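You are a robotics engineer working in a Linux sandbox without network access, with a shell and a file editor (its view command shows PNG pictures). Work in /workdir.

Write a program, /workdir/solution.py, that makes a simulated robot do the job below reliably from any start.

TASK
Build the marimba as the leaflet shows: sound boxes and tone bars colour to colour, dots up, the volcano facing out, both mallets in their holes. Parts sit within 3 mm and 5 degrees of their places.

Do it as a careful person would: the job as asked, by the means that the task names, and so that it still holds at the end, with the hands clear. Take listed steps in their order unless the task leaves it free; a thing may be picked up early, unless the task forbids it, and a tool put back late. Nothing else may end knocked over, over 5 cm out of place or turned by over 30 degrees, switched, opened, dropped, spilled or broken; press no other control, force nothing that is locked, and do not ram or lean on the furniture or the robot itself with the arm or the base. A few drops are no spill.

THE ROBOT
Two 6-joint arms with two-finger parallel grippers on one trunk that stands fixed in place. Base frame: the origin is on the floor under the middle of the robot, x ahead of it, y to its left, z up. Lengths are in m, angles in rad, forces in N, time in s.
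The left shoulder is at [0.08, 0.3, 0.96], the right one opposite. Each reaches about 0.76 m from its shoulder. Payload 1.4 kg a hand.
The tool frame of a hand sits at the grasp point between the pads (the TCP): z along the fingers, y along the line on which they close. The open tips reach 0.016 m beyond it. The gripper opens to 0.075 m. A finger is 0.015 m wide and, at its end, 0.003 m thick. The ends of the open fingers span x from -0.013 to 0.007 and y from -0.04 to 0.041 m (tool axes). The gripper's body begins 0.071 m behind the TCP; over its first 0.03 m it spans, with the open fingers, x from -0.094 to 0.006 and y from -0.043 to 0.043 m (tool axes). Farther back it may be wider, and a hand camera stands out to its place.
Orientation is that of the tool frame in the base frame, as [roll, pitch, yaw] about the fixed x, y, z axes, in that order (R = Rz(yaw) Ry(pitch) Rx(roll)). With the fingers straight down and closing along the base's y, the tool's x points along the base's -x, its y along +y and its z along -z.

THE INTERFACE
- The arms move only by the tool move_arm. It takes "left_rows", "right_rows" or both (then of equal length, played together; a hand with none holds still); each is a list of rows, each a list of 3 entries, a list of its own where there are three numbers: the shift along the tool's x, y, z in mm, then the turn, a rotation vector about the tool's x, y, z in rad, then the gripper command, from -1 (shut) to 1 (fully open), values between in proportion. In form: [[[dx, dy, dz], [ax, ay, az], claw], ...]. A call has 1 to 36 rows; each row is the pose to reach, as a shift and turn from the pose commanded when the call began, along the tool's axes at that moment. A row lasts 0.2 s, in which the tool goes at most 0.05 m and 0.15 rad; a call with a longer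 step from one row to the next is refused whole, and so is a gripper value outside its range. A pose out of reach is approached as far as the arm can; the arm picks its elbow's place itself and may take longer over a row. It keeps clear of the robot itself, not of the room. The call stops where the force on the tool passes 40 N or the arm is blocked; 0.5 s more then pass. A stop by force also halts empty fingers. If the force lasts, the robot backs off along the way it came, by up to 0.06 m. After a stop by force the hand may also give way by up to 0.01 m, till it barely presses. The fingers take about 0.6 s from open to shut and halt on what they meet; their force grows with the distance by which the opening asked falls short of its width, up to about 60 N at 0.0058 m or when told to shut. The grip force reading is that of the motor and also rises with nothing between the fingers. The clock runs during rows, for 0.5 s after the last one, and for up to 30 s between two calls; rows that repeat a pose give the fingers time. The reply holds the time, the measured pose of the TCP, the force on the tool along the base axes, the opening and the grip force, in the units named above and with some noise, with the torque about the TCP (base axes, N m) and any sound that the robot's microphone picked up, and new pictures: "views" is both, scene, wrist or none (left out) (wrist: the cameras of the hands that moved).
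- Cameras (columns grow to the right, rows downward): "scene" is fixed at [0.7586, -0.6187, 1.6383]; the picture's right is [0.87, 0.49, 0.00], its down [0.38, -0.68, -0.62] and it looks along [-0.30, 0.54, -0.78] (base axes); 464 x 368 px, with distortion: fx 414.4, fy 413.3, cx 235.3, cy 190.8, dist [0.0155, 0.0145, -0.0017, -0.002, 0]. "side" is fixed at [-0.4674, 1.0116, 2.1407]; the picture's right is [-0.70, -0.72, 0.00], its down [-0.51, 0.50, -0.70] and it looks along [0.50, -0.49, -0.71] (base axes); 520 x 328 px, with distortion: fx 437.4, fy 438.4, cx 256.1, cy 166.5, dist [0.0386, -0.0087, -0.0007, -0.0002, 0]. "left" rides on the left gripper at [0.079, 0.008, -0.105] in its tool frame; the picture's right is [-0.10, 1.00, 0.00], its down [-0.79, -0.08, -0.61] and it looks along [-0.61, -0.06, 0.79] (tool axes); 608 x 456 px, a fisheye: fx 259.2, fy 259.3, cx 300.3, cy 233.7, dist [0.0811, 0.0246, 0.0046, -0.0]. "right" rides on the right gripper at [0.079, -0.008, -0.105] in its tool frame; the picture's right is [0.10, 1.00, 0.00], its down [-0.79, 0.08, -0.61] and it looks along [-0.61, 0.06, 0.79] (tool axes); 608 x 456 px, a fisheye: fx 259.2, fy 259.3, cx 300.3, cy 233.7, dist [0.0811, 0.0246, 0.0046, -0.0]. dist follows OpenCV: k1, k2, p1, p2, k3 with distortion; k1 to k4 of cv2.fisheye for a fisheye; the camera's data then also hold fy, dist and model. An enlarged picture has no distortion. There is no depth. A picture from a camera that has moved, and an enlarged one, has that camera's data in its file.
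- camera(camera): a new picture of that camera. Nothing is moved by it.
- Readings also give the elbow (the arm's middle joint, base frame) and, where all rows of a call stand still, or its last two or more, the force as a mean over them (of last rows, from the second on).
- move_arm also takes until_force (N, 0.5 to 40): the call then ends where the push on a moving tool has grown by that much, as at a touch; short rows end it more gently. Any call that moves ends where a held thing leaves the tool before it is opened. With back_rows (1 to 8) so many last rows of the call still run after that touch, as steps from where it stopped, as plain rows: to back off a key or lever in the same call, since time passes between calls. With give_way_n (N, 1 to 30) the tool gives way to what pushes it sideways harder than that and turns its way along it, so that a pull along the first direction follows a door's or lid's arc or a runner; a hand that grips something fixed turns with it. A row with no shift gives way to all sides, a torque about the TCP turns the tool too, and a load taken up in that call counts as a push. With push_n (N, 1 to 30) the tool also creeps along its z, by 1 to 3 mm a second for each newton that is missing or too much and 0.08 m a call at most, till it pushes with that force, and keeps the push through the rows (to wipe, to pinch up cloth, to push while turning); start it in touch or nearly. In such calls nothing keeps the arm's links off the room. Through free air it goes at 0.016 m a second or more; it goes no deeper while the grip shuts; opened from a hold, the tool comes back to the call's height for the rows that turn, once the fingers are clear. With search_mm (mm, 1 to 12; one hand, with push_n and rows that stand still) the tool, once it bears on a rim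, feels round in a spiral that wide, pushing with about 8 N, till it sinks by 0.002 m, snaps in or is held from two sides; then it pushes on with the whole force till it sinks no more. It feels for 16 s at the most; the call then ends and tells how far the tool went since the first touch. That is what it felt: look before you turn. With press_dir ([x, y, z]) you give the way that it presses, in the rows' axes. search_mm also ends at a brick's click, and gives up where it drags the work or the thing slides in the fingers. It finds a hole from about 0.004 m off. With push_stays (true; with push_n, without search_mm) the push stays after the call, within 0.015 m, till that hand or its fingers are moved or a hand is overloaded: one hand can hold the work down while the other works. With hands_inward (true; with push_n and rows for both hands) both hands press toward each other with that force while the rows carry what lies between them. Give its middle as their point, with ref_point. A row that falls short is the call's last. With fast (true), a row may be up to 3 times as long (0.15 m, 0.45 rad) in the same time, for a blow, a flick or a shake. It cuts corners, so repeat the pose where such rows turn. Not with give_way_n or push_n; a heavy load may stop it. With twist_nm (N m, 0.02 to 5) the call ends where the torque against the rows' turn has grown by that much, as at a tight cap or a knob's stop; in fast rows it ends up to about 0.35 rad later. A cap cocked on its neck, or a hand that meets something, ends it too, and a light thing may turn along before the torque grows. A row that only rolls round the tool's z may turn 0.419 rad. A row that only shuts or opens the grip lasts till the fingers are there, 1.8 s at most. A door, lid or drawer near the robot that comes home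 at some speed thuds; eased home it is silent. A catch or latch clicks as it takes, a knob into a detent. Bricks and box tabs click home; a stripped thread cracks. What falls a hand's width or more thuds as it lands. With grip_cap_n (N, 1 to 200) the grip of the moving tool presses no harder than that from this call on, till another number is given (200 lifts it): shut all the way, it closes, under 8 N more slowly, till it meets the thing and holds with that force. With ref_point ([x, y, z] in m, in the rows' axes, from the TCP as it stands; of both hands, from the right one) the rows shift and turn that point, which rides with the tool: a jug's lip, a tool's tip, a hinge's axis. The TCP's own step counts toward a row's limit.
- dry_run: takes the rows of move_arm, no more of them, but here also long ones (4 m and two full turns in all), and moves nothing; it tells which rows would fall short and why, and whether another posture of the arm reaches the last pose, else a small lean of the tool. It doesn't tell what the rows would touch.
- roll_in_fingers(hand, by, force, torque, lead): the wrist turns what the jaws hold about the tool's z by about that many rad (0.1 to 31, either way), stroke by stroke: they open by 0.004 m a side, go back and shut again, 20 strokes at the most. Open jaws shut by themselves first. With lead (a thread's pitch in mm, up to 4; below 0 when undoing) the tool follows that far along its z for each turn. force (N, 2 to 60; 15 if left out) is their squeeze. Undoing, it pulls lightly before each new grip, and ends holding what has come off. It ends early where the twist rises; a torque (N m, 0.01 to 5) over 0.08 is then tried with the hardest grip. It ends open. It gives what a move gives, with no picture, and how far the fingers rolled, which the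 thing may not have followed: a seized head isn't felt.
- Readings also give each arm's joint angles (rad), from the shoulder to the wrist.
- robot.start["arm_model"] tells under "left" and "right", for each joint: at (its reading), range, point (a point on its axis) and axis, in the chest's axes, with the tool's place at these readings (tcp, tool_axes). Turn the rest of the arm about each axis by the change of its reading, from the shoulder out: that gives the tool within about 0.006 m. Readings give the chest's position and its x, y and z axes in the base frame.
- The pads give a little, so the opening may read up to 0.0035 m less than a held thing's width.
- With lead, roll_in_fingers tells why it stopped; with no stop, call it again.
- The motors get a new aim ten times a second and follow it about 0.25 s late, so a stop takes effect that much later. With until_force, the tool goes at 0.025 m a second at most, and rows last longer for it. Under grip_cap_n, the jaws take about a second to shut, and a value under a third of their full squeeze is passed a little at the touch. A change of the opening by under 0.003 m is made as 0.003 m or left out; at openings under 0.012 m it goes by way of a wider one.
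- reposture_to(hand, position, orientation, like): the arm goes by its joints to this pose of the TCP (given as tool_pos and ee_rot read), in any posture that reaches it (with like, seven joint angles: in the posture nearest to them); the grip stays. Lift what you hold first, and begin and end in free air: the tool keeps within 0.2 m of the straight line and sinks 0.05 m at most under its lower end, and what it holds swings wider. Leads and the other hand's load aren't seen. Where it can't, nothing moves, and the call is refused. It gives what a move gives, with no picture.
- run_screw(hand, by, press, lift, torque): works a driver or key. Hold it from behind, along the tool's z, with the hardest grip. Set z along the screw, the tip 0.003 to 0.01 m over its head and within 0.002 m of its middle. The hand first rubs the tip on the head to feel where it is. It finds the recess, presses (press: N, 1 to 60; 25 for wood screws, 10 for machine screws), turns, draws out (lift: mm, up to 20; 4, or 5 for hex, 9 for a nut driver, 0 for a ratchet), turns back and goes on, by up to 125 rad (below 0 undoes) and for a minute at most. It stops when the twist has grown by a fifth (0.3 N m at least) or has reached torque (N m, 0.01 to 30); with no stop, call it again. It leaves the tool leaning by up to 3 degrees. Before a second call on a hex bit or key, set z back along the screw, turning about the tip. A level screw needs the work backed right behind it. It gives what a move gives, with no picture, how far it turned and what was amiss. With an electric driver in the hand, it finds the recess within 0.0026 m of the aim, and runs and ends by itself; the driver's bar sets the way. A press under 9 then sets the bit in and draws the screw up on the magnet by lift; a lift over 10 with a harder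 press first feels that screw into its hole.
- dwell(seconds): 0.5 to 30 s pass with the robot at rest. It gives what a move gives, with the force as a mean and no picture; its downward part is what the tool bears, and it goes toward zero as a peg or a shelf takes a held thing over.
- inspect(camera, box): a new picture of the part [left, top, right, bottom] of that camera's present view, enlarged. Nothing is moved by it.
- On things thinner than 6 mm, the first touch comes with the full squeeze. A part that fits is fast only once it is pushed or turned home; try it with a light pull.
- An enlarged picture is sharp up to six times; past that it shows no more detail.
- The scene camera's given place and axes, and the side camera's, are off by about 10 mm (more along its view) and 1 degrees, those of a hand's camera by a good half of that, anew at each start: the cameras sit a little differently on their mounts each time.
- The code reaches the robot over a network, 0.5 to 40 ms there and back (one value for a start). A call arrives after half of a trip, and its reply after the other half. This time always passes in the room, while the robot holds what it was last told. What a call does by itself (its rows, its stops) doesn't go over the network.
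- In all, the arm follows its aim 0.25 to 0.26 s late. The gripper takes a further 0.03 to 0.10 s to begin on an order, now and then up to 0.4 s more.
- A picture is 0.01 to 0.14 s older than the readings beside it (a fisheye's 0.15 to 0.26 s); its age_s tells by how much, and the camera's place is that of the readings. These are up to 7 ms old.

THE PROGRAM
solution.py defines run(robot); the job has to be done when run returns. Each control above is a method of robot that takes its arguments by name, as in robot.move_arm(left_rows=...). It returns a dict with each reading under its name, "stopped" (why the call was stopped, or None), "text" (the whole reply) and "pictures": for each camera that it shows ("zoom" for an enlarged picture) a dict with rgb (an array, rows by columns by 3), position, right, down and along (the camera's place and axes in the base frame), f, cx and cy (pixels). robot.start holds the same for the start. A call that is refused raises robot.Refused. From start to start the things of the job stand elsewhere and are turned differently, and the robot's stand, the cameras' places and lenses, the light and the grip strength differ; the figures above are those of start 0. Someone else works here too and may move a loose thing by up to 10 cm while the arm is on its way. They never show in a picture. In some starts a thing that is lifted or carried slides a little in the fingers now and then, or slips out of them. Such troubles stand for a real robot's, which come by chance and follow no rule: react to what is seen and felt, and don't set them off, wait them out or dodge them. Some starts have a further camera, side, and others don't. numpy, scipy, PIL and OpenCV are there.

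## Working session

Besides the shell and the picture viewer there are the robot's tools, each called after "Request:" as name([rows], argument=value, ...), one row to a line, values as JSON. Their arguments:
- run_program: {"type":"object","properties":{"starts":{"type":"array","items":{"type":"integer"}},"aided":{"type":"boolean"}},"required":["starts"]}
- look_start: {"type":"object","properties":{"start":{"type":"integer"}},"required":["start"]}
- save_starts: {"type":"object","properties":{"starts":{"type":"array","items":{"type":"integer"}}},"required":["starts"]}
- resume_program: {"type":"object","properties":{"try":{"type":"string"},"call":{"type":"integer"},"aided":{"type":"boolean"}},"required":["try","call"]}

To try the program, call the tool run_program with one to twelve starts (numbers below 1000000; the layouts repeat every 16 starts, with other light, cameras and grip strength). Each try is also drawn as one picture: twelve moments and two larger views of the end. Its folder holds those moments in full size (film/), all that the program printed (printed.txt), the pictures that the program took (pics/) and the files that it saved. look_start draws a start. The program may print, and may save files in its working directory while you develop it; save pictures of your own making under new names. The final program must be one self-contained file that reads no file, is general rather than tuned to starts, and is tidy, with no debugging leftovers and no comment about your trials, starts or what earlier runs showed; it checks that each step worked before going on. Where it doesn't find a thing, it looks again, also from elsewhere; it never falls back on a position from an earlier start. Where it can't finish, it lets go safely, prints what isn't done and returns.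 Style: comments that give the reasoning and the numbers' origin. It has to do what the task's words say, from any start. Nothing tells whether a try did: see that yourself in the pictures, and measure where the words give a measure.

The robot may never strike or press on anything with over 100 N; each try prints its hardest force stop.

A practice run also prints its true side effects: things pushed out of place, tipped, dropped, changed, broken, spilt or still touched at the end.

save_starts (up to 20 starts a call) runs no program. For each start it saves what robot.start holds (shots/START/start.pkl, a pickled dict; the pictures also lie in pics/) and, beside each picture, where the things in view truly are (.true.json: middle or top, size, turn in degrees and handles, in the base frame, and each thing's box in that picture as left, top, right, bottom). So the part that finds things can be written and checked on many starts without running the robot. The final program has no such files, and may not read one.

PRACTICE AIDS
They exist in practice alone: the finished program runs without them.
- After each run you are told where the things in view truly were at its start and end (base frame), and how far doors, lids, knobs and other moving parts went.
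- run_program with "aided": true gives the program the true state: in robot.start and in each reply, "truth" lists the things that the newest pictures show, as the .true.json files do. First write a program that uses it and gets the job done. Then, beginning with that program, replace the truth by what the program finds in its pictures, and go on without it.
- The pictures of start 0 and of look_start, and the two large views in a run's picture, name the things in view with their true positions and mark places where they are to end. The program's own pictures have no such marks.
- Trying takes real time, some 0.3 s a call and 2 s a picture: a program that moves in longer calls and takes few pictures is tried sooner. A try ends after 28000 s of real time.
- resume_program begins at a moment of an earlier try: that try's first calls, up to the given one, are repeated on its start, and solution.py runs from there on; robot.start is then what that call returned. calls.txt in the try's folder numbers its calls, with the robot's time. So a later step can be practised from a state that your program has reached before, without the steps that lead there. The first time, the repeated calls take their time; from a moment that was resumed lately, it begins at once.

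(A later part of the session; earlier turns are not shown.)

```bash
cd /workdir; cat src/k_task.py
```

```text
# ======================================================================================
# The job
# ======================================================================================

# The leaflet's steps after the frame. Within a step the order is free.
STEPS = [BOX_NAMES[:4], BOX_NAMES[4:], ["panel"], BAR_NAMES[:4], BAR_NAMES[4:], MALLET_NAMES]
HANDOVER_PRICE, EASY_TAKING, FAIR_TAKING, FAIR_PRICE, EASY_NUDGE = 1.5, 2.8, 4.5, 9, 12
# A build takes about 60 steps. Far beyond that, or after the same setback many times, it is given up.
MOST_STEPS, MOST_REPEATS = 220, 8

# How a part gets to its seat: the stop at which it is taken (None if it is in hand), and the handovers on the way.
Plan = collections.namedtuple("Plan", "cost start meetings")


def usable_grasps(world, thing):
    grasps = grasps_of(thing.shape)
    return Grasps(grasps.T, grasps.width, grasps.cost + world.shunning(thing, grasps.T))


def takings(world, arm, thing):
    return stops_to_take(world, arm, thing, usable_grasps(world, thing).leaning(LEANS), HOME)


def joined(stops):
    return Grasps(*(np.concatenate([getattr(stop.grasp, column) for stop in stops]) for column in ("T", "width", "cost", "number")))


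def plan_for(world, thing):
    """The cheapest way to the seat: in one grasp, or from hand to hand once or twice. None if there is none."""
    holder, grasps = world.holder(thing), usable_grasps(world, thing)
    takes = {} if holder else {arm: takings(world, arm, thing) for arm in world.arms.values()}
    if not holder and not any(takes.values()):
        return None
    puts = {arm: stops_to_put(world, arm, thing, grasps, HOME) for arm in world.arms.values()}
    plans = [Plan(np.inf, None, [])]
    if holder:
        held = present_grasp(holder)
        stop = stops_to_put(world, holder, thing, held, HOME).best()
        plans += [Plan(stop.cost + world.shunning(thing, held.T)[0], None, [])] if stop else []
    for arm, take_at in takes.items():
        both, i, j = np.intersect1d(take_at.grasps.number, puts[arm].grasps.number, return_indices=True)
        for k in assorted(grasps.T[both], take_at.cost[i] + puts[arm].cost[j] - grasps.cost[both], 20):
            if take_at[i[k]] and puts[arm][j[k]]:
                plans.append(Plan(take_at[i[k]].cost + puts[arm][j[k]].cost - grasps.cost[both[k]], take_at[i[k]], []))
    best = min(plans, key=lambda plan: plan.cost)
    if best.cost < HANDOVER_PRICE + 1:
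        return best
    firsts = ([(holder, None, held, 0)] if holder else
              [(arm, stop, stop.grasp, stop.cost) for arm, stops in takes.items() for stop in stops.some(12)])
    lasts = {arm: stops.some(24) for arm, stops in puts.items()}
    middles, chains = grasps[assorted(grasps.T, grasps.cost, 90)], []
    onward = {arm: np.array([crowding(stop.grasp, middles) + stop.cost for stop in stops]) for arm, stops in lasts.items()}
    for arm, start, grasp, cost in firsts:
        stops = lasts[world.other(arm)]
        for stop, price in zip(stops, crowding(grasp, joined(stops)) if stops else ()):
            chains.append((cost + HANDOVER_PRICE + price + stop.cost, arm, start, [grasp, stop.grasp]))
        if lasts[arm]:
            prices = cost + 2 * HANDOVER_PRICE + crowding(grasp, middles) + middles.cost + onward[arm]
            chains += [(prices[last, k], arm, start, [grasp, middles[[k]], lasts[arm][last].grasp])
                       for last, k in zip(*np.nonzero(prices <= np.sort(prices, None)[:60].max()))]
    known = {}
    for cost, arm, start, chain_ in sorted(chains, key=lambda entry: entry[0]):
        if cost + 0.6 >= best.cost or len(known) > (25 if np.isfinite(best.cost) else 150):
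            break
        meetings = []
        for giver, given, taken in zip((arm, world.other(arm)), chain_, chain_[1:]):
            key = giver.name, given.number[0], taken.number[0], given is not chain_[0]
            if all(meetings) and key not in known:
                known[key] = meeting(world, giver, thing, given, taken)
            meetings.append(known.get(key))
        if all(meetings) and cost + sum(each.cost for each in meetings) < best.cost:
            best = Plan(cost + sum(each.cost for each in meetings), start, meetings)
    return best if np.isfinite(best.cost) else None


def best_taking(world, thing):
    stops = [takings(world, arm, thing).best() for arm in world.arms.values()]
    return min(filter(None, stops), key=lambda stop: stop.cost, default=None)


def taking_price(world, thing):
    stop = best_taking(world, thing)
    return stop.cost if stop else np.inf


def seating_price(world, thing):
    stops = [stops_to_put(world, arm, thing, grasps_of(thing.shape), HOME).best() for arm in world.arms.values()]
    return min((stop.cost for stop in stops if stop), default=np.inf)


def do_best(options, dearest=np.inf):
    """Carry out the cheapest of some (price, action) if it is cheap enough; gives whether it was."""
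    price, action = min(options, key=lambda option: option[0])
    TRACE('options', [round(option[0], 1) for option in options])
    if price < dearest:
        action()
    return price < dearest


class Job:
    def __init__(self, robot):
        self.world, self.first_poses = World(robot), {}

    def due(self):
        """The parts that are still to be fitted in the earliest step that has any."""
        return next(filter(None, ([name for name in step if name not in self.world.seated] for step in STEPS)), [])

    def strayed(self, thing, poses):
        """How far furniture is from where it was first seen, as a share of the 5 cm or 30 degrees allowed."""
        first = self.first_poses.setdefault(thing.name, thing.T)
        turn = (poses @ inv(first))[..., :2, 0]
        return np.maximum(norm(spot(poses, thing.shape.middle) - spot(first, thing.shape.middle)) / 0.05,
                          np.abs(np.arctan2(turn[..., 1], turn[..., 0])) / (30 * DEG))

    def nudging(self, thing, aim, rounds, loads=None):
        """The price of nudging a thing, and a function that makes the first stroke."""
        price, plan = Nudges(self.world, thing, loads or dict.fromkeys(self.world.arms.values())).first(aim, rounds)
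        return price, lambda: nudge(self.world, thing, plan)

    def set_aside(self, thing):
        stop = best_taking(self.world, thing)
        if stop:
            TRACE('do', 'aside', thing, stop)
            take(self.world, thing, stop)
            lay_down(self.world, stop.arm)
        return bool(stop)

    # ---- ways to help a part that can't be fitted as matters stand

    def freeing(self, thing, lead=None):
        """What to nudge so that a part becomes clearly easier to take, and the aim of that.
        It is the part itself, or the stand that it is in, unless something in the way is named."""
        world, limit = self.world, taking_price(self.world, thing) - 1.5
        if lead:
            prices, lure = hindrance_prices(world, lead, thing), out_of_line(lead, thing) if lead.shape is FRAME else no_lure
        else:
            lead = world["stand"] if "stand" in world.things and thing in world.group(world["stand"]) else thing
            prices, lure = grasp_prices(world, lead, thing.shape, thing.T[None], TAKING_SLACKS), ways_to_the_open(world, lead)

        def rough(poses):
            found = prices(poses)
            return np.where(found < limit, found, np.inf)

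        def exact():
            price = taking_price(world, thing)
            return price if price < limit else np.inf

        def toll(poses):
            """Furniture that is moved far has to be moved back."""
            return 0 if lead is thing else np.clip(2 * self.strayed(lead, poses) - 1.4, 0, None) ** 0.5 * 2

        return lead, Aim(lambda poses: rough(poses) + toll(poses), lambda: exact() + toll(lead.T), lure)

    def bring_seat_near(self, thing):
        world, frame, place = self.world, self.world["frame"], SEATS[thing.name][:3, 3]
        limit = seating_price(world, thing) - 1.5
        if limit < 2:
            return False
        prices = grasp_prices(world, frame, thing.shape, frame.T @ berth_of(thing.name).poses[[0, 1, -2, -1]], LEAVING_SLACKS)
        return do_best([self.nudging(frame, Aim(prices, lambda: seating_price(world, thing),
                                                lambda poses: shoulder_distance(spot(poses, place))), 3)])

    def clear_round(self, thing):
        """Take away a part that lies on it or hinders the grasp."""
        world = self.world
        near = [other for other in world.scene if other.name in PARTS and other is not thing and other.name not in world.seated
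                and other.shape is not MALLET and distance(other, thing, 0.07) < 0.07]
        now, *freed = [grasp_prices(world, thing, thing.shape, thing.T[None], TAKING_SLACKS, without)(thing.T[None])[0]
                       for without in [[]] + [[other] for other in near]]
        on_top = [other.centre[2] > thing.centre[2] + 5 * MM and distance(other, thing, 4 * MM) < 4 * MM and lain_down(other) is None
                  for other in near]
        return any((freed[k] < min(now - 1, 3) or on_top[k]) and self.set_aside(near[k]) for k in np.argsort(freed))

    def pushing_away(self, name, thing, surcharge):
        """The option of sliding the rack or the frame away from a part."""
        lead = self.world.things.get(name)
        if not lead or thing in self.world.group(lead) or distance(thing, lead, 0.2) > (0.19 if name == "frame" else 0.06):
            return []
        price, action = self.nudging(*self.freeing(thing, lead), 3)
        return [(price + surcharge, action)]

    def raking(self, lead, aim):
        """The options of fetching a mallet as a rake. It is held by its head and bent toward the camera by
        about 40 degrees: so its stick can go steeply down behind the frame while the hand lies far over."""
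        world, options = self.world, []
        mallets = [world[name] for name in MALLET_NAMES if name in world.things and name not in [*self.due(), *world.seated]]
        for arm, mallet in itertools.product(world.arms.values(), mallets):
            grasps = usable_grasps(world, mallet)
            x, _, z = inv(grasps.T)[:, :3, 3].T
            stop = stops_to_take(world, arm, mallet, grasps[np.hypot(x - 0.12, z - 0.15) < 0.025], HOME).best()
            if stop and shoulder_distance(mallet.centre) > norm(mallet.centre[:2] - (0.06, -0.3 * arm.side)) - MM:
                price = self.nudging(lead, aim, 5, {arm: (MALLET, inv(stop.grasp.T[0]))})[0]
                options.append((price + stop.cost + 6, functools.partial(take, world, mallet, stop)))
        return options

    def make_way(self, things):
        """Do one thing toward one of some parts, if anything can be done. Plain remedies are taken at once;
        awkward ones are weighed against each other, and each that has been tried in vain gets dearer."""
        if any(self.bring_seat_near(thing) or self.clear_round(thing) for thing in things):
            return True
        aims = {}
        for thing in things:
            aims[thing] = self.freeing(thing)
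            if do_best([self.nudging(*aims[thing], 4)], EASY_NUDGE):
                return True
        return any(do_best([self.nudging(*aims[thing], 12)] + self.raking(*aims[thing])
                           + self.pushing_away("rack", thing, 1.5) + self.pushing_away("frame", thing, 8)) for thing in things)

    # ---- the course of the work

    def go_on_with(self, arm, due):
        """The next move for a hand that holds something: a part that is due, a rake, or one that was in the way."""
        world, thing = self.world, arm.held
        plan = thing.name in due and plan_for(world, thing)
        if thing.shape is MALLET and thing.name not in due and any(
                taking_price(world, world[name]) > EASY_TAKING and do_best([self.nudging(*self.freeing(world[name]), 5, {arm: arm.load})])
                for name in due):
            return
        TRACE('do', 'held', arm.held, plan)
        if not plan:
            lay_down(world, arm)
        elif plan.meetings:
            hand_over(world, plan.meetings[0])
        else:
            put(world, arm)

    def put_back(self, name):
        """Nudge the rack or the stand back if it has strayed."""
        thing = self.world.things.get(name)
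        if not thing or self.strayed(thing, thing.T) < 0.8:
            return False
        aim = Aim(lambda poses: np.where(self.strayed(thing, poses) < 0.6, 2 * self.strayed(thing, poses), np.inf), lambda: 0.0,
                  lambda poses: 0.1 * self.strayed(thing, poses))
        return do_best([self.nudging(thing, aim, 6)])

    def step(self):
        """One move toward the goal, chosen afresh from how things stand. Gives False when nothing is left to do."""
        world, due = self.world, self.due()
        for arm in world.arms.values():
            if arm.held:
                self.go_on_with(arm, due)
                return True
        if any(world.seated >= set(served) and self.put_back(name) for name, served in (("rack", BOX_NAMES), ("stand", ["panel"]))):
            return True
        plans = {}
        for name in due:
            plans[name] = plan_for(world, world[name])
            if plans[name] and (plans[name].cost < FAIR_PRICE or plans[name].start.cost < FAIR_TAKING):
                break
        else:
            if self.make_way([world[name] for name in due]):
                return True
        if not any(plans.values()):
            if due and not any(self.set_aside(world[name]) for name in due):
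                raise Setback(f"the {due[0]} can't be reached")
            return bool(due)
        name = min(filter(plans.get, plans), key=lambda name: plans[name].cost)
        TRACE('do', 'take', world[name], plans[name])
        take(world, world[name], plans[name].start)
        return True

    def recover(self):
        """After a setback: remember what failed, and settle what the hands still hold."""
        world = self.world
        world.failures += [world.attempt] if world.attempt else []
        world.attempt = None
        for arm in world.arms.values():
            if arm.held:
                arm.grip(0)
                if arm.width < EMPTY_JAWS:
                    world.lose(arm)
                elif arm.held.name in world.suspects and not world.find_in_hand(arm):
                    world.back_out(arm)
                    lay_down(world, arm)
            world.back_out(arm)

    def work(self):
        """Step after step, each from what is known by then. Looking round waits while a part is on its way
        to its seat, unless the frame is in doubt. It is done when a last look finds every part in its seat."""
        world, setbacks, upset = self.world, collections.Counter(), False
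        for _ in range(MOST_STEPS):
            try:
                TRACE('step', self)
                if upset:
                    self.recover()
                upset, world.attempt = False, None
                busy = any(arm.held and arm.held.name in self.due() for arm in world.arms.values())
                doubts = [name for name in world.suspects if not world.holder(world.things.get(name, self))]
                if "frame" not in world.things:
                    world.take_stock(world.survey())
                elif "frame" in doubts or not busy and (doubts or PARTS.keys() - world.things.keys()):
                    world.review()
                elif not self.step() and world.all_home():
                    return
            except Setback as setback:
                print(f"Setback: {setback}.")
                TRACE('setback', setback)
                setbacks[str(setback)] += 1
                upset = True
                if setbacks[str(setback)] == MOST_REPEATS:
                    return

    def wind_up(self):
        """Empty the hands, take them clear and tell what is left."""
        for arm in self.world.arms.values():
            for action in (lambda: arm.held and lay_down(self.world, arm), lambda: self.world.park(arm)):
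                try:
                    action()
                except Setback as setback:
                    print(f"Setback: {setback}.")
        left = [name for name in SEATS if name not in self.world.seated]
        print("Not fitted: " + ", ".join(left) + "." if left else "The marimba is built.")


def run(robot):
    job = Job(robot)
    job.work()
    job.wind_up()
```

```bash
cd /workdir; cat src/h_plan.py
```

```text
# ======================================================================================
# Planning: how to hold a part, how to get in and out with it, and how to get from here to there
# ======================================================================================

# The room that each block of a link is given even in the tightest place (fingers from tip to root,
# hand, wrist, forearm, upper arm), and what is asked for on top of that on the way between places.
PADS = MM * np.array([1, 0.5, 0.5, 2] * 2 + [5, 7, 7, 7, 7, 7] + [10] * 3 + [15] * 3)
HAND_BLOCKS = 14
ROOMY, TRANSIT_ROOM = 5 * MM, 16 * MM
SELF_PAD = 7 * MM       # rows fall short up to 5 mm off the trunk, and aims lie a little beyond their goals
# Points of a finger's pad, as x and z of the tool, and the one by which a grasp is aimed.
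PAD_POINTS, PINCH = MM * grid((-4, 0, 4), (-5, -1, 3, 7, 10.5)), np.array([0, 0, 6 * MM])
# About how far (m) the hand moves for a radian of each joint.
LEVERS = np.array([0.45, 0.5, 0.4, 0.25, 0.2, 0.12])
WAY_STEPS = np.arange(0, 0.17, 0.005)

# A way leads out of a tight place, whose last stretch is `narrow` long. A stop is the hand round a part.
Way = collections.namedtuple("Way", "direction length narrow cost")
Stop = collections.namedtuple("Stop", "arm pose grasp opening room empty_way loaded_way cost")


def hand_blocks(tool, opening):
    return np.concatenate([blocks_at(link.blocks, T) for link, T in zip(LINKS, hand_poses(tool, opening))], -3)


def arm_blocks(arm, q, opening):
    base = arm.base(arm.errors)
    return np.concatenate([blocks_at(link.blocks, base @ T)
                           for link, T in zip(LINKS, link_poses(arm.side, q, opening))], -3)


def solid(things):
    """The blocks of some things. The table is left out: heights tell that more cheaply."""
    return np.concatenate([blocks_at(thing.shape.blocks, thing.T) for thing in things if thing.shape is not TABLE])


def distance(thing, other, enough):
    return clearance(solid([thing])[None], solid([other]), enough)[0]


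def strain(q, margin):
    """A price for postures near a joint's end or with the elbow nearly straight, where aims are less exact."""
    return 0.6 * np.clip(1 - margin / 0.15, 0, 1) ** 2 + 1.8 * np.clip(1 - (q[..., 2] - LOWEST[2]) / 0.5, 0, 1) ** 2


def tightness(room):
    return 2 * (1 - np.clip(room / ROOMY, 0, 1)) ** 2


def traits(tools):
    """Numbers in which poses of the tool that work much alike lie within 1 of each other."""
    return np.concatenate([spot(tools, PINCH) / 0.012, tools[..., :3, 1] / 0.5, tools[..., :3, 2] / 0.3], -1)


def assorted(tools, costs, count):
    """The index of some poses: the cheapest, then again and again the cheapest of those unlike the chosen."""
    marks, costs, chosen = traits(tools), np.array(costs, float), []
    while len(chosen) < min(count, len(costs)) and np.isfinite(costs.min()):
        chosen.append(costs.argmin())
        unlike = norm(marks - marks[chosen[-1]])
        costs += np.where(unlike < 0.7, np.inf, np.exp(-unlike ** 2 / 6))
    return np.array(chosen, int)


class Grasps:
    """Ways to pinch a part: the tool's pose T in the part's axes, the width and a cost. Of each, `lean`
    is how the tool stands off that pose while the jaws close; the part then turns into line."""

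    def __init__(self, T, width, cost, number=None, lean=None):
        self.T, self.width, self.cost = np.asarray(T), np.asarray(width), np.asarray(cost)
        self.number = np.arange(len(T)) if number is None else number
        self.lean = np.broadcast_to(np.eye(4), self.T.shape) if lean is None else lean

    def __len__(self):
        return len(self.T)

    def __getitem__(self, chosen):
        return Grasps(*(column[chosen] for column in (self.T, self.width, self.cost, self.number, self.lean)))

    def leaning(self, angles):
        """The same grasps, each also rolled about one fingertip, so that the other finger goes deeper."""
        more, angles = self[np.tile(np.arange(len(self)), len(angles))], np.repeat(angles, len(self))
        tip = np.c_[np.zeros(len(more)), -np.sign(angles) * more.width / 2, np.full(len(more), FINGER_TIP * MM)]
        more.lean, more.cost = shift(tip) @ pose(rx(angles)) @ shift(-tip), more.cost + 0.4 * (angles != 0) + 4 * np.abs(angles)
        return more


def pinches_across(block, axis):
    """Tool poses that close along an axis of a block, and the share of the pads that bears in each."""
    low, high, others = block.min(0), block.max(0), [(axis + 1) % 3, (axis + 2) % 3]
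    spans = [np.linspace(low[k] + 2 * MM, high[k] - 2 * MM, int(np.clip((high[k] - low[k]) / 0.008, 3, 9)) | 1)
             if k != axis and high[k] - low[k] > 0.009 else [(low[k] + high[k]) / 2] for k in range(3)]
    closing = np.eye(3)[:, [others[1], axis, others[0]]] @ rz(np.array([0, np.pi]))
    R = (closing[:, None] @ ry(np.arange(0, 360, 10) * DEG)).reshape(-1, 3, 3)
    T = (pose(R, grid(*spans)[:, None]) @ shift(-PINCH)).reshape(-1, 4, 4)
    pad = carry(T, np.insert(PAD_POINTS, 1, 0, 1))[..., others]
    bearing = ((pad > low[others] - 0.01 * MM) & (pad < high[others] + 0.01 * MM)).all(-1).mean(-1)
    return T[bearing > 0.35], np.full((bearing > 0.35).sum(), high[axis] - low[axis]), bearing[bearing > 0.35]


@functools.cache
def grasps_of(shape):
    """The cost grows as less of the pads bears and as the lever to the part's middle grows."""
    found = [pinches_across(block, axis) for block in shape.blocks[:2] for axis in range(3)
             if np.ptp(block[:, axis]) < 0.05 and (axis < 2 or len(shape.blocks) == 1)]
    T, width, bearing = (np.concatenate(column) for column in zip(*found))
    fits = clearance(hand_blocks(T, width + MM), shape.blocks, MM, np.where(PADS > 2 * MM, PADS, 0)[:HAND_BLOCKS]) > 0
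    T, width, bearing = T[fits], width[fits], bearing[fits]
    if shape is MALLET:
        T = (pose(rz(np.arange(0, 90, 30) * DEG))[:, None] @ T).reshape(-1, 4, 4)
        width, bearing = np.tile(width, 3), np.tile(bearing, 3)
    return Grasps(T, width, 2 * (1 - bearing) ** 2 + (norm(spot(T, PINCH) - shape.middle) / 0.1) ** 2)


class Space:
    """What an arm has to keep clear of. A load is a shape and its pose in the tool's frame."""

    def __init__(self, arm, things, edge):
        self.arm, self.fixed, self.edge = arm, solid(things), edge

    def room(self, q, opening, enough=TRANSIT_ROOM, also=None):
        """The room beyond its pads that the arm has in some postures. Fingertips may go right down to the table.
        The robot shuns its own trunk by the motors' angles, so near the trunk those must be clear too."""
        blocks = arm_blocks(self.arm, q, opening)
        heights = blocks[..., 2].min(-1) - TABLE_TOP
        room = np.where(PADS < 2 * MM, np.minimum(4 * heights, heights + 4 * MM), heights - PADS).min(-1)
        fixed = self.fixed if also is None else np.concatenate([self.fixed, also])
        room[room > 0] = np.minimum(room[room > 0], clearance(blocks[room > 0], fixed, enough, PADS))
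        near = (room > 0) & (blocks[:, :HAND_BLOCKS, :, 0].min((1, 2)) < TRUNK.high[0] + 0.03)
        if near.any():
            hand = hand_blocks(chain(self.arm.side, q[near] - self.arm.errors[ZERO])[2], np.broadcast_to(opening, len(q))[near])
            room[near] = np.minimum(room[near], clearance(hand, TRUNK.blocks, enough, SELF_PAD))
        return np.minimum(room, enough)

    def load_room(self, q, load, chosen=slice(None)):
        blocks = blocks_at(load[0].blocks, self.arm.tool_at(q) @ load[1])
        return np.minimum(clearance(blocks, self.fixed[chosen], TRANSIT_ROOM), blocks[..., 2].min((1, 2)) - TABLE_TOP)

    def way_out(self, tool, opening, load=None, also=None):
        """The best straight way from a tight place into the open, if there is one.
        Blocks that the load sits deep in are a socket, and out of a socket the only way is up."""
        back, inward = -tool[:3, 2], unit((0.06 - tool[0, 3], -0.3 * self.arm.side - tool[1, 3], 0))
        directions, socket = [back, unit(back + UP), UP, unit(back + inward / 2)], np.zeros(len(self.fixed), bool)
        if load:
            own = blocks_at(load[0].blocks, tool @ load[1])
            socket = clearance(self.fixed[:, None], own, MM) < -4 * MM
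            slants = [unit(UP + rz(turn) @ inward * 0.7) for turn in np.array([0, 1, -1, 2]) * np.pi / 2]
            directions = [UP] if socket.any() else [UP, unit(back + UP), back, *slants]
        best = None
        for rank, direction in enumerate(directions):
            q, margin = self.arm.solve(shift(np.outer(WAY_STEPS, direction)) @ tool)
            q = q[:leading(margin > 0)]
            if len(q) < 3:
                continue
            room = self.room(q, opening, also=also)
            passable, squeeze = room > min(room[0], ROOMY) * 0.7 - 0.3 * MM, 0
            if load:
                beside = self.load_room(q, load, ~socket)
                passable &= beside > min(beside[0], 0) - 1.5 * MM
                squeeze, room = max(-beside[2:].min(), 0), np.minimum(room, self.load_room(q, load))
            worth = (room - 0.04 * WAY_STEPS[:len(q)])[:max(leading(passable), 1)]
            end = int(worth.argmax())
            cost = 0.1 * rank + (1 - room[end] / TRANSIT_ROOM) ** 2 + squeeze / (2 * MM)
            if end > 1 and room[end] > 3 * MM and (best is None or cost < best.cost):
                tight = end - leading(room[end:0:-1] > min(room[0], ROOMY) + 2 * MM)
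                best = Way(direction, WAY_STEPS[end], WAY_STEPS[min(tight + 1, end)], cost)
            if best and best.cost < 0.1 * rank + 0.15:
                break
        return best


class Route:
    """A way for an arm between two postures. The room asked for grows from what the ends have.
    A load stays low and over the table, in case it slips."""

    def __init__(self, space, start, goal, opening, load):
        self.space, self.arm, self.opening, self.load = space, space.arm, opening, load
        self.ends, self.rng, self.wish = np.array([start, goal]), np.random.default_rng(0), 0.9 * TRANSIT_ROOM
        self.at_ends = self.room(self.ends) - 0.25 * np.abs(self.room(self.ends)) - MM

    def room(self, q):
        room = self.space.room(q, self.opening)
        return np.minimum(room, self.space.load_room(q, self.load)) if self.load else room

    def lack(self, q):
        asked = np.minimum((self.at_ends + 0.2 * norm((q[:, None] - self.ends) * LEVERS)).min(1), self.wish)
        if not self.load:
            return asked - self.room(q)
        x, y, _ = spot(self.arm.tool_at(np.vstack([self.ends, q])) @ self.load[1], self.load[0].middle).T
        beyond = np.maximum(min(*x[:2] - 0.015, self.space.edge + 0.04) - x, np.abs(y) - max(*np.abs(y[:2]) + 0.03, 0.55))
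        return np.maximum(asked - self.room(q), beyond[2:])

    @staticmethod
    def line(a, b):
        return np.linspace(a, b, int(norm((b - a) * LEVERS) / 0.008) + 2)

    def within_range(self, q):
        return np.clip(q, self.arm.lowest + 0.02, self.arm.highest - 0.02)

    def cloud(self, count):
        """Free postures above the straight line, and `count` more that are scattered about those."""
        shares = np.concatenate([np.repeat(np.linspace(0, 1, 5), 6), np.clip(self.rng.uniform(-0.2, 1.2, count), 0, 1)])
        rises = np.concatenate([np.tile([0.02, 0.05, 0.09, 0.13, 0.17, 0.22], 5), self.rng.uniform(0, 0.25, count)])
        below = self.arm.tool_at(self.ends[0] + np.outer(shares, self.ends[1] - self.ends[0]))
        nodes = self.arm.solve(shift(np.outer(rises, UP)) @ below)[0]
        nodes[30:] += self.rng.normal(0, 0.07, (count, 6)) * self.rng.random((count, 1)) / LEVERS
        nodes = self.within_range(nodes)
        return nodes[self.lack(nodes) <= 0]

    def groped(self, tries):
        """The corners of some free way, if trees that are grown at random from both ends meet."""
        def grow(tree, target):
            branch = min(tree, key=lambda branch: norm((branch[-1] - target) * LEVERS))
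            points = self.line(branch[-1], target)[1:]
            free = leading(self.lack(points) <= 0)
            tree += [branch + [points[free - 1]]] if free > 1 or free == len(points) else []
            return free == len(points)

        trees, hints = [[[end]] for end in self.ends], np.vstack([self.cloud(100), OUTLOOKS])
        for k in range(tries):
            own, other = trees[k % 2], trees[1 - k % 2]
            base = hints[self.rng.integers(len(hints))] if k % 6 < 2 else own[self.rng.integers(len(own))][-1]
            size = len(own)
            grow(own, self.within_range(base + self.rng.normal(0, 0.05, 6) / LEVERS))
            if len(own) > size and grow(other, own[-1][-1]):
                return trees[0][-1] + trees[1][-1][-2::-1]
        return None

    def shortest(self, between, sure=False):
        """The corners of the shortest way through some postures, or None; if `sure`, they make a free way
        as they stand. A link is only tested once it is on the shortest way, and where it fails, all that pass near fail too."""
        nodes = np.vstack([self.ends[0], *between, self.ends[1]])
        heights, spans = self.arm.tool_at(nodes)[:, 2, 3] - TABLE_TOP, norm((nodes[:, None] - nodes) * LEVERS) + 1e-9
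        lengths = (spans + 0.03) * (1 + bool(self.load) * (heights + heights[:, None]))
        free, barred = np.eye(len(nodes), k=1, dtype=bool) & sure, np.zeros(spans.shape, bool)
        for _ in range(100):
            before, path = dijkstra(np.where(barred & ~free, np.inf, lengths), indices=0, return_predecessors=True)[1], [len(nodes) - 1]
            while path[0] > 0:
                path.insert(0, before[path[0]])
            link = next((link for link in zip(path, path[1:]) if not free[link]), None) if path[0] == 0 else ()
            if not link:
                return nodes[path] if link is None else None
            points = self.line(*nodes[list(link)])
            lacking = self.lack(points)
            free[link], barred[link] = lacking.max() <= 0, True
            if lacking.max() > 0:
                far = norm((nodes - points[lacking.argmax()]) * LEVERS)
                ahead = (far[:, None] ** 2 - far ** 2 + spans ** 2) / (2 * spans)
                share = np.clip(ahead, 0, spans)
                barred |= far[:, None] ** 2 - share * (2 * ahead - share) < min(lacking.max() + 0.015, 0.7 * far[[0, -1]].min()) ** 2
        return nodes if sure else None

    def rows(self):
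        corners = self.shortest(self.cloud(0))
        corners = self.shortest(self.cloud(100)) if corners is None else corners
        for self.wish, tries in ((self.wish, 200), (8 * MM, 300), (3 * MM, 500)):
            found = corners is None and self.groped(tries)
            if found:
                corners = self.shortest([q for a, b in zip(found, found[1:]) for q in ((a + b) / 2, b)][:-1], True)
        if corners is None:
            raise Setback(f"the {self.arm.name} arm has no clear way")
        return [q for a, b in zip(corners, corners[1:]) for q in paced(self.line(a, b), self.room)]


def paced(line, room):
    """Rows along a line of postures: shorter where there is little room, and toward the line's end,
    since the arm trails its aim and would cut the corner."""
    along = norm((line - line[0]) * LEVERS)
    longest = min(0.04, 0.12 * along[-1] / max(np.abs(line[-1] - line[0]).max(), 1e-6))
    steps = np.minimum(np.clip(2.5 * room(line), 0.008, max(longest, 0.008)), 0.008 + 0.9 * (along[-1] - along))
    rows = np.append(0, np.cumsum(np.diff(along) / steps[1:]))
    shares = np.interp(np.linspace(0, rows[-1], int(rows[-1]) + 2)[1:], rows, np.linspace(0, 1, len(line)))
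    return line[0] + np.outer(shares, line[-1] - line[0])


class Stops:
    """The ways in which an arm can have its fingers round a part that stands at one of some poses,
    cheapest first: the grasps, the part's poses, the openings to come and go with, and the costs."""

    def __init__(self, space, shape, poses, grasps, slacks, prices=0.0, lifts=True):
        self.space, self.shape, self.lifts, self.checked, arm = space, shape, lifts, {}, space.arm
        place, number = (index.ravel() for index in np.meshgrid(np.arange(len(poses)), np.arange(len(grasps))))
        tools = poses[place] @ (grasps.T @ grasps.lean)[number]
        down = np.nonzero(tools[:, 2, 2] < 0.1)[0]
        (q, q_up), margins = arm.solve(np.array([tools[down], shift(0.02 * UP) @ tools[down]]))
        good = margins.min(0) > 0.01
        place, grasps, q = place[down[good]], grasps[number[down[good]]], q[good]
        cost = (grasps.cost + np.broadcast_to(prices, len(poses))[place]
                + strain(q, margins[0, good]) + 0.3 * strain(q_up[good], margins[1, good]))
        room, opening, widening = np.zeros(len(q)), np.zeros(len(q)), np.arange(len(q))
        for slack in slacks:
            wide = np.minimum(grasps.width[widening] + slack, FULL_OPENING)
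            found = np.minimum(space.room(q[widening], wide, ROOMY), (wide - grasps.width[widening]) / 2 - MM)
            better = found > room[widening]
            widening = widening[better]
            room[widening], opening[widening] = found[better], wide[better]
        cost = cost + tightness(room)
        order = np.argsort(np.where(room > 0, cost, np.inf))[:(room > 0).sum()]
        self.grasps, self.place, self.opening = grasps[order], place[order], opening[order]
        self.poses, self.cost, self.room = poses[self.place], cost[order], room[order]

    def __len__(self):
        return len(self.cost)

    def __getitem__(self, k):
        """One of them with its ways, or None if the hand can't get in, or not out with the part."""
        if k not in self.checked:
            grasp, opening = self.grasps.T[k] @ self.grasps.lean[k], self.opening[k]
            tool = self.poses[k] @ grasp
            loaded = self.space.way_out(tool, self.grasps.width[k], (self.shape, inv(grasp))) if self.lifts else Way(UP, 0, 0, 0)
            empty = loaded and self.space.way_out(tool, opening, also=blocks_at(self.shape.blocks, self.poses[k]))
            self.checked[k] = empty and Stop(self.space.arm, self.poses[k], self.grasps[[k]], opening, self.room[k],
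                                             empty, loaded, self.cost[k] + empty.cost + loaded.cost)
        return self.checked[k]

    def some(self, count):
        """A few unlike each other, with their ways: neighbours tend to fail alike."""
        return [self[k] for k in assorted(self.poses @ self.grasps.T, self.cost, count) if self[k]]

    def best(self, count=25):
        return min(self.some(count), key=lambda stop: stop.cost, default=None)
```

```bash
cd /workdir; sed -n 1,280p src/g_world.py
```

```text
# ======================================================================================
# The world as the program knows it
# ======================================================================================

BAR_NAMES, BOX_NAMES = [f"{colour} bar" for colour in COLOURS], [f"{colour} box" for colour in COLOURS]
MALLET_NAMES = ["first mallet", "second mallet"]
# Each loose part with the paint that gives it away. The plainest colours come first, since a part
# that is found no longer misleads the search for the others.
PARTS = {names[k]: (shapes[k], COLOURS[k]) for names, shapes in ((BOX_NAMES, BOXES), (BAR_NAMES, BARS))
         for k in (3, 4, 5, 6, 7, 2, 0, 1)}
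PARTS.update({"panel": (PANEL, "pine"), **{name: (MALLET, "head") for name in MALLET_NAMES}})

# Where each part belongs, in the frame's axes. A collar rests on the deck and a bar on the rails.
SEATS = {name: seat(slot_x(k), 0, DECK + 20 - box_length(k) / 2) for k, name in enumerate(BOX_NAMES)}
SEATS["panel"] = seat(0, -81.3, SILL + 33.5)
SEATS.update({name: seat(slot_x(k), 0, RAIL + 7.7) for k, name in enumerate(BAR_NAMES)})
SEATS.update({name: seat(222, y, MALLET_FOOT) for name, y in zip(MALLET_NAMES, (32, -32))})

# Joint angles, the same for either arm: out of the way at the side, and a round of outlooks that
# keep the hand above everything and between them show the arm's half of the table from all sides.
HOME = np.array([-0.9, -0.1, 1.6, 1.4, 1.57, 0])
OUTLOOKS = np.array([[-0.05, 0.04, 1.73, 1.22, 1.99, -0.78], [-0.21, 0.33, 1.3, 1.11, 1.53, -1.38],
                     [0.06, 0.38, 1.2, 1.22, 1.34, -1.66], [0.42, 0.62, 1.1, 0.91, 1.89, -1.96],
                     [0.72, 0.49, 1.23, 1.44, 2.0, -1.96], [0.88, 0.2, 1.57, 1.3, 1.79, -1.96],
                     [0.08, -0.22, 1.97, 0.93, 1.31, -0.48], [0.32, -0.16, 1.86, 1.04, 1.19, 1.1],
                     [-0.54, -0.18, 2.07, 1.44, 0.95, 0.67]])
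PAST_FINGERS = [110, 45, 490, 300]      # the part of a hand camera's picture that the hand leaves free
WORK_AREA = np.array([[0.13, -0.66], [0.87, 0.66]])
GOOD_MATCH = 0.5                        # right poses reach 0.6 to 0.9, wrong ones stay under 0.4


def table_gains(views):
    """Gains for a camera's red, green and blue that make the bare table mid grey."""
    colours = []
    for view in views:
        pixels = grid(*(np.arange(4, side - 4, 8) for side in view.size))
        rays = view.rays(pixels)
        x, y, _ = (view.eye + rays * ((TABLE_TOP - view.eye[2]) / np.minimum(rays[:, 2:], -1e-3))).T
        bare = (x > 0.3) & (x < 0.85) & (np.abs(y) < 0.6) & (trace(view.eye, rays, view.riders + view.others)[1] < 0)
        colours.append(view.raw[tuple(pixels[bare].astype(int).T[::-1])])
    colours = np.vstack(colours).astype(float)
    colours = colours[(colours.min(1) > 0.62 * colours.max(1)) & (colours[:, 1] > 60)]
    shadow, paper = np.percentile(colours[:, 1], (30, 75))
    return PAINTS["table"] / np.median(colours[(colours[:, 1] >= shadow) & (colours[:, 1] <= paper)], 0)


def places_within(low, high):
    """Points at which a coloured patch of a part may be: on the table, in the rack or on the frame."""
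    low, high = np.maximum(low, WORK_AREA[0]), np.minimum(high, WORK_AREA[1])
    heights = TABLE_TOP + MM * np.array([12, 27, 45, 65, 85, 105, 125, 145, 165, 185])
    return grid(np.arange(low[0], high[0], 0.009), np.arange(low[1], high[1], 0.009), heights)


class World:
    """The frame's first found pose defines the base frame; the arms' error models take up the rest."""

    def __init__(self, robot):
        self.robot = robot
        self.arms = {name: Arm(robot, name) for name in ("left", "right")}
        self.things = {"trunk": Thing("trunk", TRUNK, np.eye(4)), "table": Thing("table", TABLE, shift((0.14, 0, TABLE_TOP)))}
        self.gains, self.mounts = {}, {}        # each camera's white balance, and the fixed ones' true poses
        self.seated, self.suspects = set(), set()
        self.attempt, self.failures = None, []  # a thing, and the tool's pose in its axes: now, and where that went wrong

    def __getitem__(self, name):
        return self.things[name]

    @property
    def scene(self):
        return list(self.things.values())

    def other(self, arm):
        return self.arms["left" if arm.name == "right" else "right"]

    def holder(self, thing):
        return next((arm for arm in self.arms.values() if arm.held is thing), None)

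    def group(self, thing):
        """A thing, and those that go along when it slides: what is fitted to it or stands in it."""
        if thing.name == "frame":
            return [thing] + [self[name] for name in self.seated]
        riders = [other for other in self.scene if other.name in PARTS and not self.holder(other) and thing.name in ("rack", "stand")]
        return [thing] + [other for other in riders if other.centre[2] > TABLE_TOP + 0.033
                          and (np.abs(spot(inv(thing.T), other.centre)) < thing.shape.high - 0.012)[:2].all()]

    def slide(self, thing, T):
        change = T @ inv(thing.T)
        change = pose(rz(heading(change)), change[:3, 3])       # made exact, or rounding errors would feed on themselves
        for member in self.group(thing):
            member.T = change @ member.T

    @contextlib.contextmanager
    def supposing(self, thing, T):
        before = [(member, member.T) for member in self.group(thing)]
        self.slide(thing, T)
        yield
        for member, T in before:
            member.T = T

    def is_home(self, name):
        """Whether a part sits in its seat, to within what the task allows."""
        if name not in self.things or self.holder(self[name]):
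            return False
        thing, home = self[name], self["frame"].T @ SEATS[name]
        R = home[:3, :3].T @ thing.T[:3, :3]
        along = 1 if name in MALLET_NAMES else R[0, 0] if name == "panel" else abs(R[0, 0])
        return norm(thing.centre - spot(home, thing.shape.middle)) < 3 * MM and min(along, R[2, 2]) > np.cos(5 * DEG)

    def shunning(self, thing, tools):
        """A price for poses of the tool, in a thing's axes, that are like those that failed on it."""
        unlike = [norm(traits(tools) - traits(tool)) for failed, tool in self.failures if failed.name == thing.name]
        return sum((1.5 * np.exp(-far ** 2 / 4) for far in unlike), np.zeros(len(tools)))

    def space(self, arm, without=(), other=None):
        """What is in an arm's way; `other` is a posture to reckon the other arm in."""
        mate = self.other(arm)
        links = mate.links(mate.q if other is None else other, mate.width)
        for link in links if mate.held and other is None else ():
            link.T = mate.held.T @ inv(mate.tool @ mate.hold) @ link.T     # the hand is where its load was seen
        things = [thing for thing in self.scene if thing is not arm.held and thing not in without]
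        return Space(arm, things + links, self["table"].T[0, 3])

    def travel(self, arm, q, opening=None, rest=1):
        opening = arm.opening if opening is None else opening
        arm.follow(Route(self.space(arm), arm.q, q, arm.width if arm.held else opening, arm.load).rows(), opening, rest)

    def back_out(self, arm):
        """Leave a tight place by the best straight way."""
        space = self.space(arm)
        room = min(space.room(arm.q[None], arm.width)[0], space.load_room(arm.q[None], arm.load)[0] if arm.held else 1)
        way = room < 2 * MM and space.way_out(arm.tool, arm.width, arm.load)
        if way:
            arm.glide(shift(way.direction * way.length) @ arm.tool)

    def park(self, arm):
        if np.abs(arm.q - HOME).max() > 0.1:
            self.travel(arm, HOME)

    # ---- pictures

    def picture(self, camera, box):
        reply = self.robot.inspect(camera=camera, box=[int(side) for side in box])
        postures = {name: (arm.motors, arm.lash, arm.width) for name, arm in self.arms.items()}
        view = View(reply["pictures"]["zoom"], camera, postures, self.gains.get(camera, 1))
        view.T = self.mounts.get(camera, view.T)
        return self.put_arms(view)

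    def put_arms(self, view):
        """Tell a view where the robot's links were when it was taken."""
        view.riders, view.others = [], []
        for name, (motors, lash, width) in view.postures.items():
            arm = self.arms[name]
            links = arm.links(motors + arm.give(motors, lash, arm.errors), width)
            if name == view.camera:
                view.T, view.riders = links[2].T @ arm.lens, links[:3]
            else:
                view.others += links
        return view

    def freedom_of(self, view, on_hand=False):
        basis = self.arms[view.camera].expect(view, on_hand)
        freedom = Freedom([self.put_arms(view)], view.T)
        freedom.basis, freedom.members = basis, [view] if on_hand else freedom.members
        return freedom

    def tiles(self, camera):
        """The work area as a fixed camera sees it, in pictures about half a metre wide."""
        whole = View(self.robot.start["pictures"][camera])
        corners = whole.project(grid((0.17, 0.87), (-0.6, 0.6), (TABLE_TOP, TABLE_TOP + 0.06)))[0]
        low, high = np.maximum(corners.min(0), 0), np.minimum(corners.max(0), whole.size)
        counts = np.maximum(np.round((high - low) * norm(whole.eye - [0.5, 0, TABLE_TOP]) / (0.5 * whole.f)), 1)
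        step = (high - low) / counts
        return [self.picture(camera, np.r_[np.maximum(low + k * step - 6, 0), np.minimum(low + (k + 1) * step + 6, whole.size)])
                for k in grid(*map(np.arange, counts))]

    def close_ups(self, point, reach=0.12):
        """Pictures of a place by those fixed cameras that have a clear sight of some of it."""
        views, links = [], [link for arm in self.arms.values() for link in arm.links(arm.q, arm.width)]
        for camera, T in self.mounts.items():
            whole, points = View(self.robot.start["pictures"][camera]), point + grid(*[(-0.04, 0, 0.04)] * 2, [0])
            whole.T = T
            (pixel, depth), sight = whole.project(point), points - whole.eye
            if whole.holds(pixel, 10) and (trace(whole.eye, unit(sight), links)[0] > norm(sight)).mean() > 0.3:
                half = max(reach * whole.f / depth, whole.size[0] / 12)
                views.append(self.picture(camera, np.r_[np.maximum(pixel - half, 0), np.minimum(pixel + half, whole.size)]))
        return views

    def survey(self):
        """Pictures of the whole table, by the fixed cameras and from the arms' outlooks. A low hand rises first."""
        for arm in self.arms.values():
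            if arm.tool[2, 3] < 1:
                rise = shift(np.outer(np.linspace(0, 1.02 - arm.tool[2, 3], 6)[1:], UP)) @ arm.tool
                arm.follow(np.clip(arm.solve(rise)[0], arm.lowest, arm.highest))
        for arm in self.arms.values():
            self.park(arm)
        views = [view for camera in ("scene", "side") if camera in self.robot.start["pictures"] for view in self.tiles(camera)]
        for arm in self.arms.values():
            for q in OUTLOOKS:
                self.travel(arm, q, FULL_OPENING)
                views.append(self.picture(arm.name, PAST_FINGERS))
            self.park(arm)
        return views

    # ---- the first look round

    def take_stock(self, views):
        """Find the frame, calibrate the cameras on it, then find everything else."""
        cameras = {view.camera: [other for other in views if other.camera == view.camera] for view in views}
        for camera, own in cameras.items():
            self.gains[camera] = table_gains(own)
            for view in own:
                view.balance(self.gains[camera])
        self.find_frame(cameras)
        views = []
        for camera, own in cameras.items():
            views += self.calibrate(self.arms[camera], own) if camera in self.arms else self.register(own)
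        for view in views:
            if view.camera not in self.arms:
                self.put_arms(view)
        self["trunk"].T = shift(np.mean([arm.errors[BASE][:3] for arm in self.arms.values()], 0))
        self.find_furniture(views)
        self.find_parts(PARTS, views, places_within(*WORK_AREA))
        for arm in self.arms.values():
            for view in cameras[arm.name][::3]:
                self.find_fingers(arm, view)
        return views

    def find_frame(self, cameras):
        """Colours from all sides place it roughly. Then single pictures, each fitted to the edges by
        itself since no camera's pose is known well yet, vote on which end is which and where it is."""
        evidence, frame = Evidence(sum(cameras.values(), []), self.scene), Thing("frame", FRAME, None)
        poses = flat_poses(np.arange(0.3, 0.8, 0.025), np.arange(-0.35, 0.36, 0.025), np.arange(0, 360, 9) * DEG)
        guesses = np.array(flat_guesses(evidence, FRAME, poses, 6, 0.015))
        frame.T = guess = guesses[evidence.score(FRAME, guesses, 1000)[0].argmax()]
        self.things["frame"], votes = frame, []
        voters = [view for camera, own in cameras.items() for view in self.by_frame_seen(own)[:3 if camera in self.arms else 1]]
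        for frame.T in (guess, guess @ shift(FRAME.middle) @ HALF_TURN @ shift(-FRAME.middle)):
            votes.append([])
            for view in voters:
                eye, freedom = view.T, Freedom([view], shift(frame.centre), 0.014, (0.03, 0.03, 0.045))
                fit_roughly([view], [frame], self.scene, [freedom], 1500, 10)
                fit([view], [frame], self.scene, [freedom])
                agreement, count = match([view], frame, self.scene)
                if agreement > GOOD_MATCH and count > 80:
                    votes[-1].append((agreement - GOOD_MATCH, eye @ inv(view.T) @ frame.T))
                view.T = eye
                self.put_arms(view)
        votes = max(votes, key=lambda votes: sum(weight for weight, _ in votes))
        if not votes:
            raise Setback("the frame isn't in sight")
        mean = sum(weight * T for weight, T in votes)
        frame.T = flat_poses(*mean[:2, 3:] / mean[3, 3], [heading(mean)])[0]

    def by_frame_seen(self, views):
        return sorted(views, key=lambda view: -(~Edges(view, [self["frame"]], self.scene).plain).sum())

    def register(self, views):
        """Correct a fixed camera's pose (given to about 10 mm and 1 degree) by the frame's edges."""
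        frame, freedom = self["frame"], Freedom(views, views[0].T, 0.012, 0.018)
        fit_roughly(views, [frame], self.scene, [freedom], 1500, 10)
        fit(views, [frame], self.scene, [freedom])
        if match(views, frame, self.scene)[0] < GOOD_MATCH + 0.05:
            return []
        self.mounts[views[0].camera] = views[0].T
        return views

    def calibrate(self, arm, views):
        """Learn an arm's errors from its pictures of the frame, those that show the most of it first."""
        frame, left = self["frame"], self.by_frame_seen(views)
        for view in left + left:
            if view in left:
                freedoms = [self.freedom_of(view)]
                if norm(freedoms[0].basis[3:]).max() > 0.012:
                    fit_roughly([view], [frame], self.scene, freedoms, 1500, 10)
                fit([view], [frame], self.scene, freedoms)
                covariance = fit_finely([view], [frame], self.scene, freedoms, (3, 2))
                agreement, count = match([view], frame, self.scene)
                if agreement > GOOD_MATCH and count > 40:
                    arm.learn(freedoms[0].moved, covariance)
                    left.remove(view)
```

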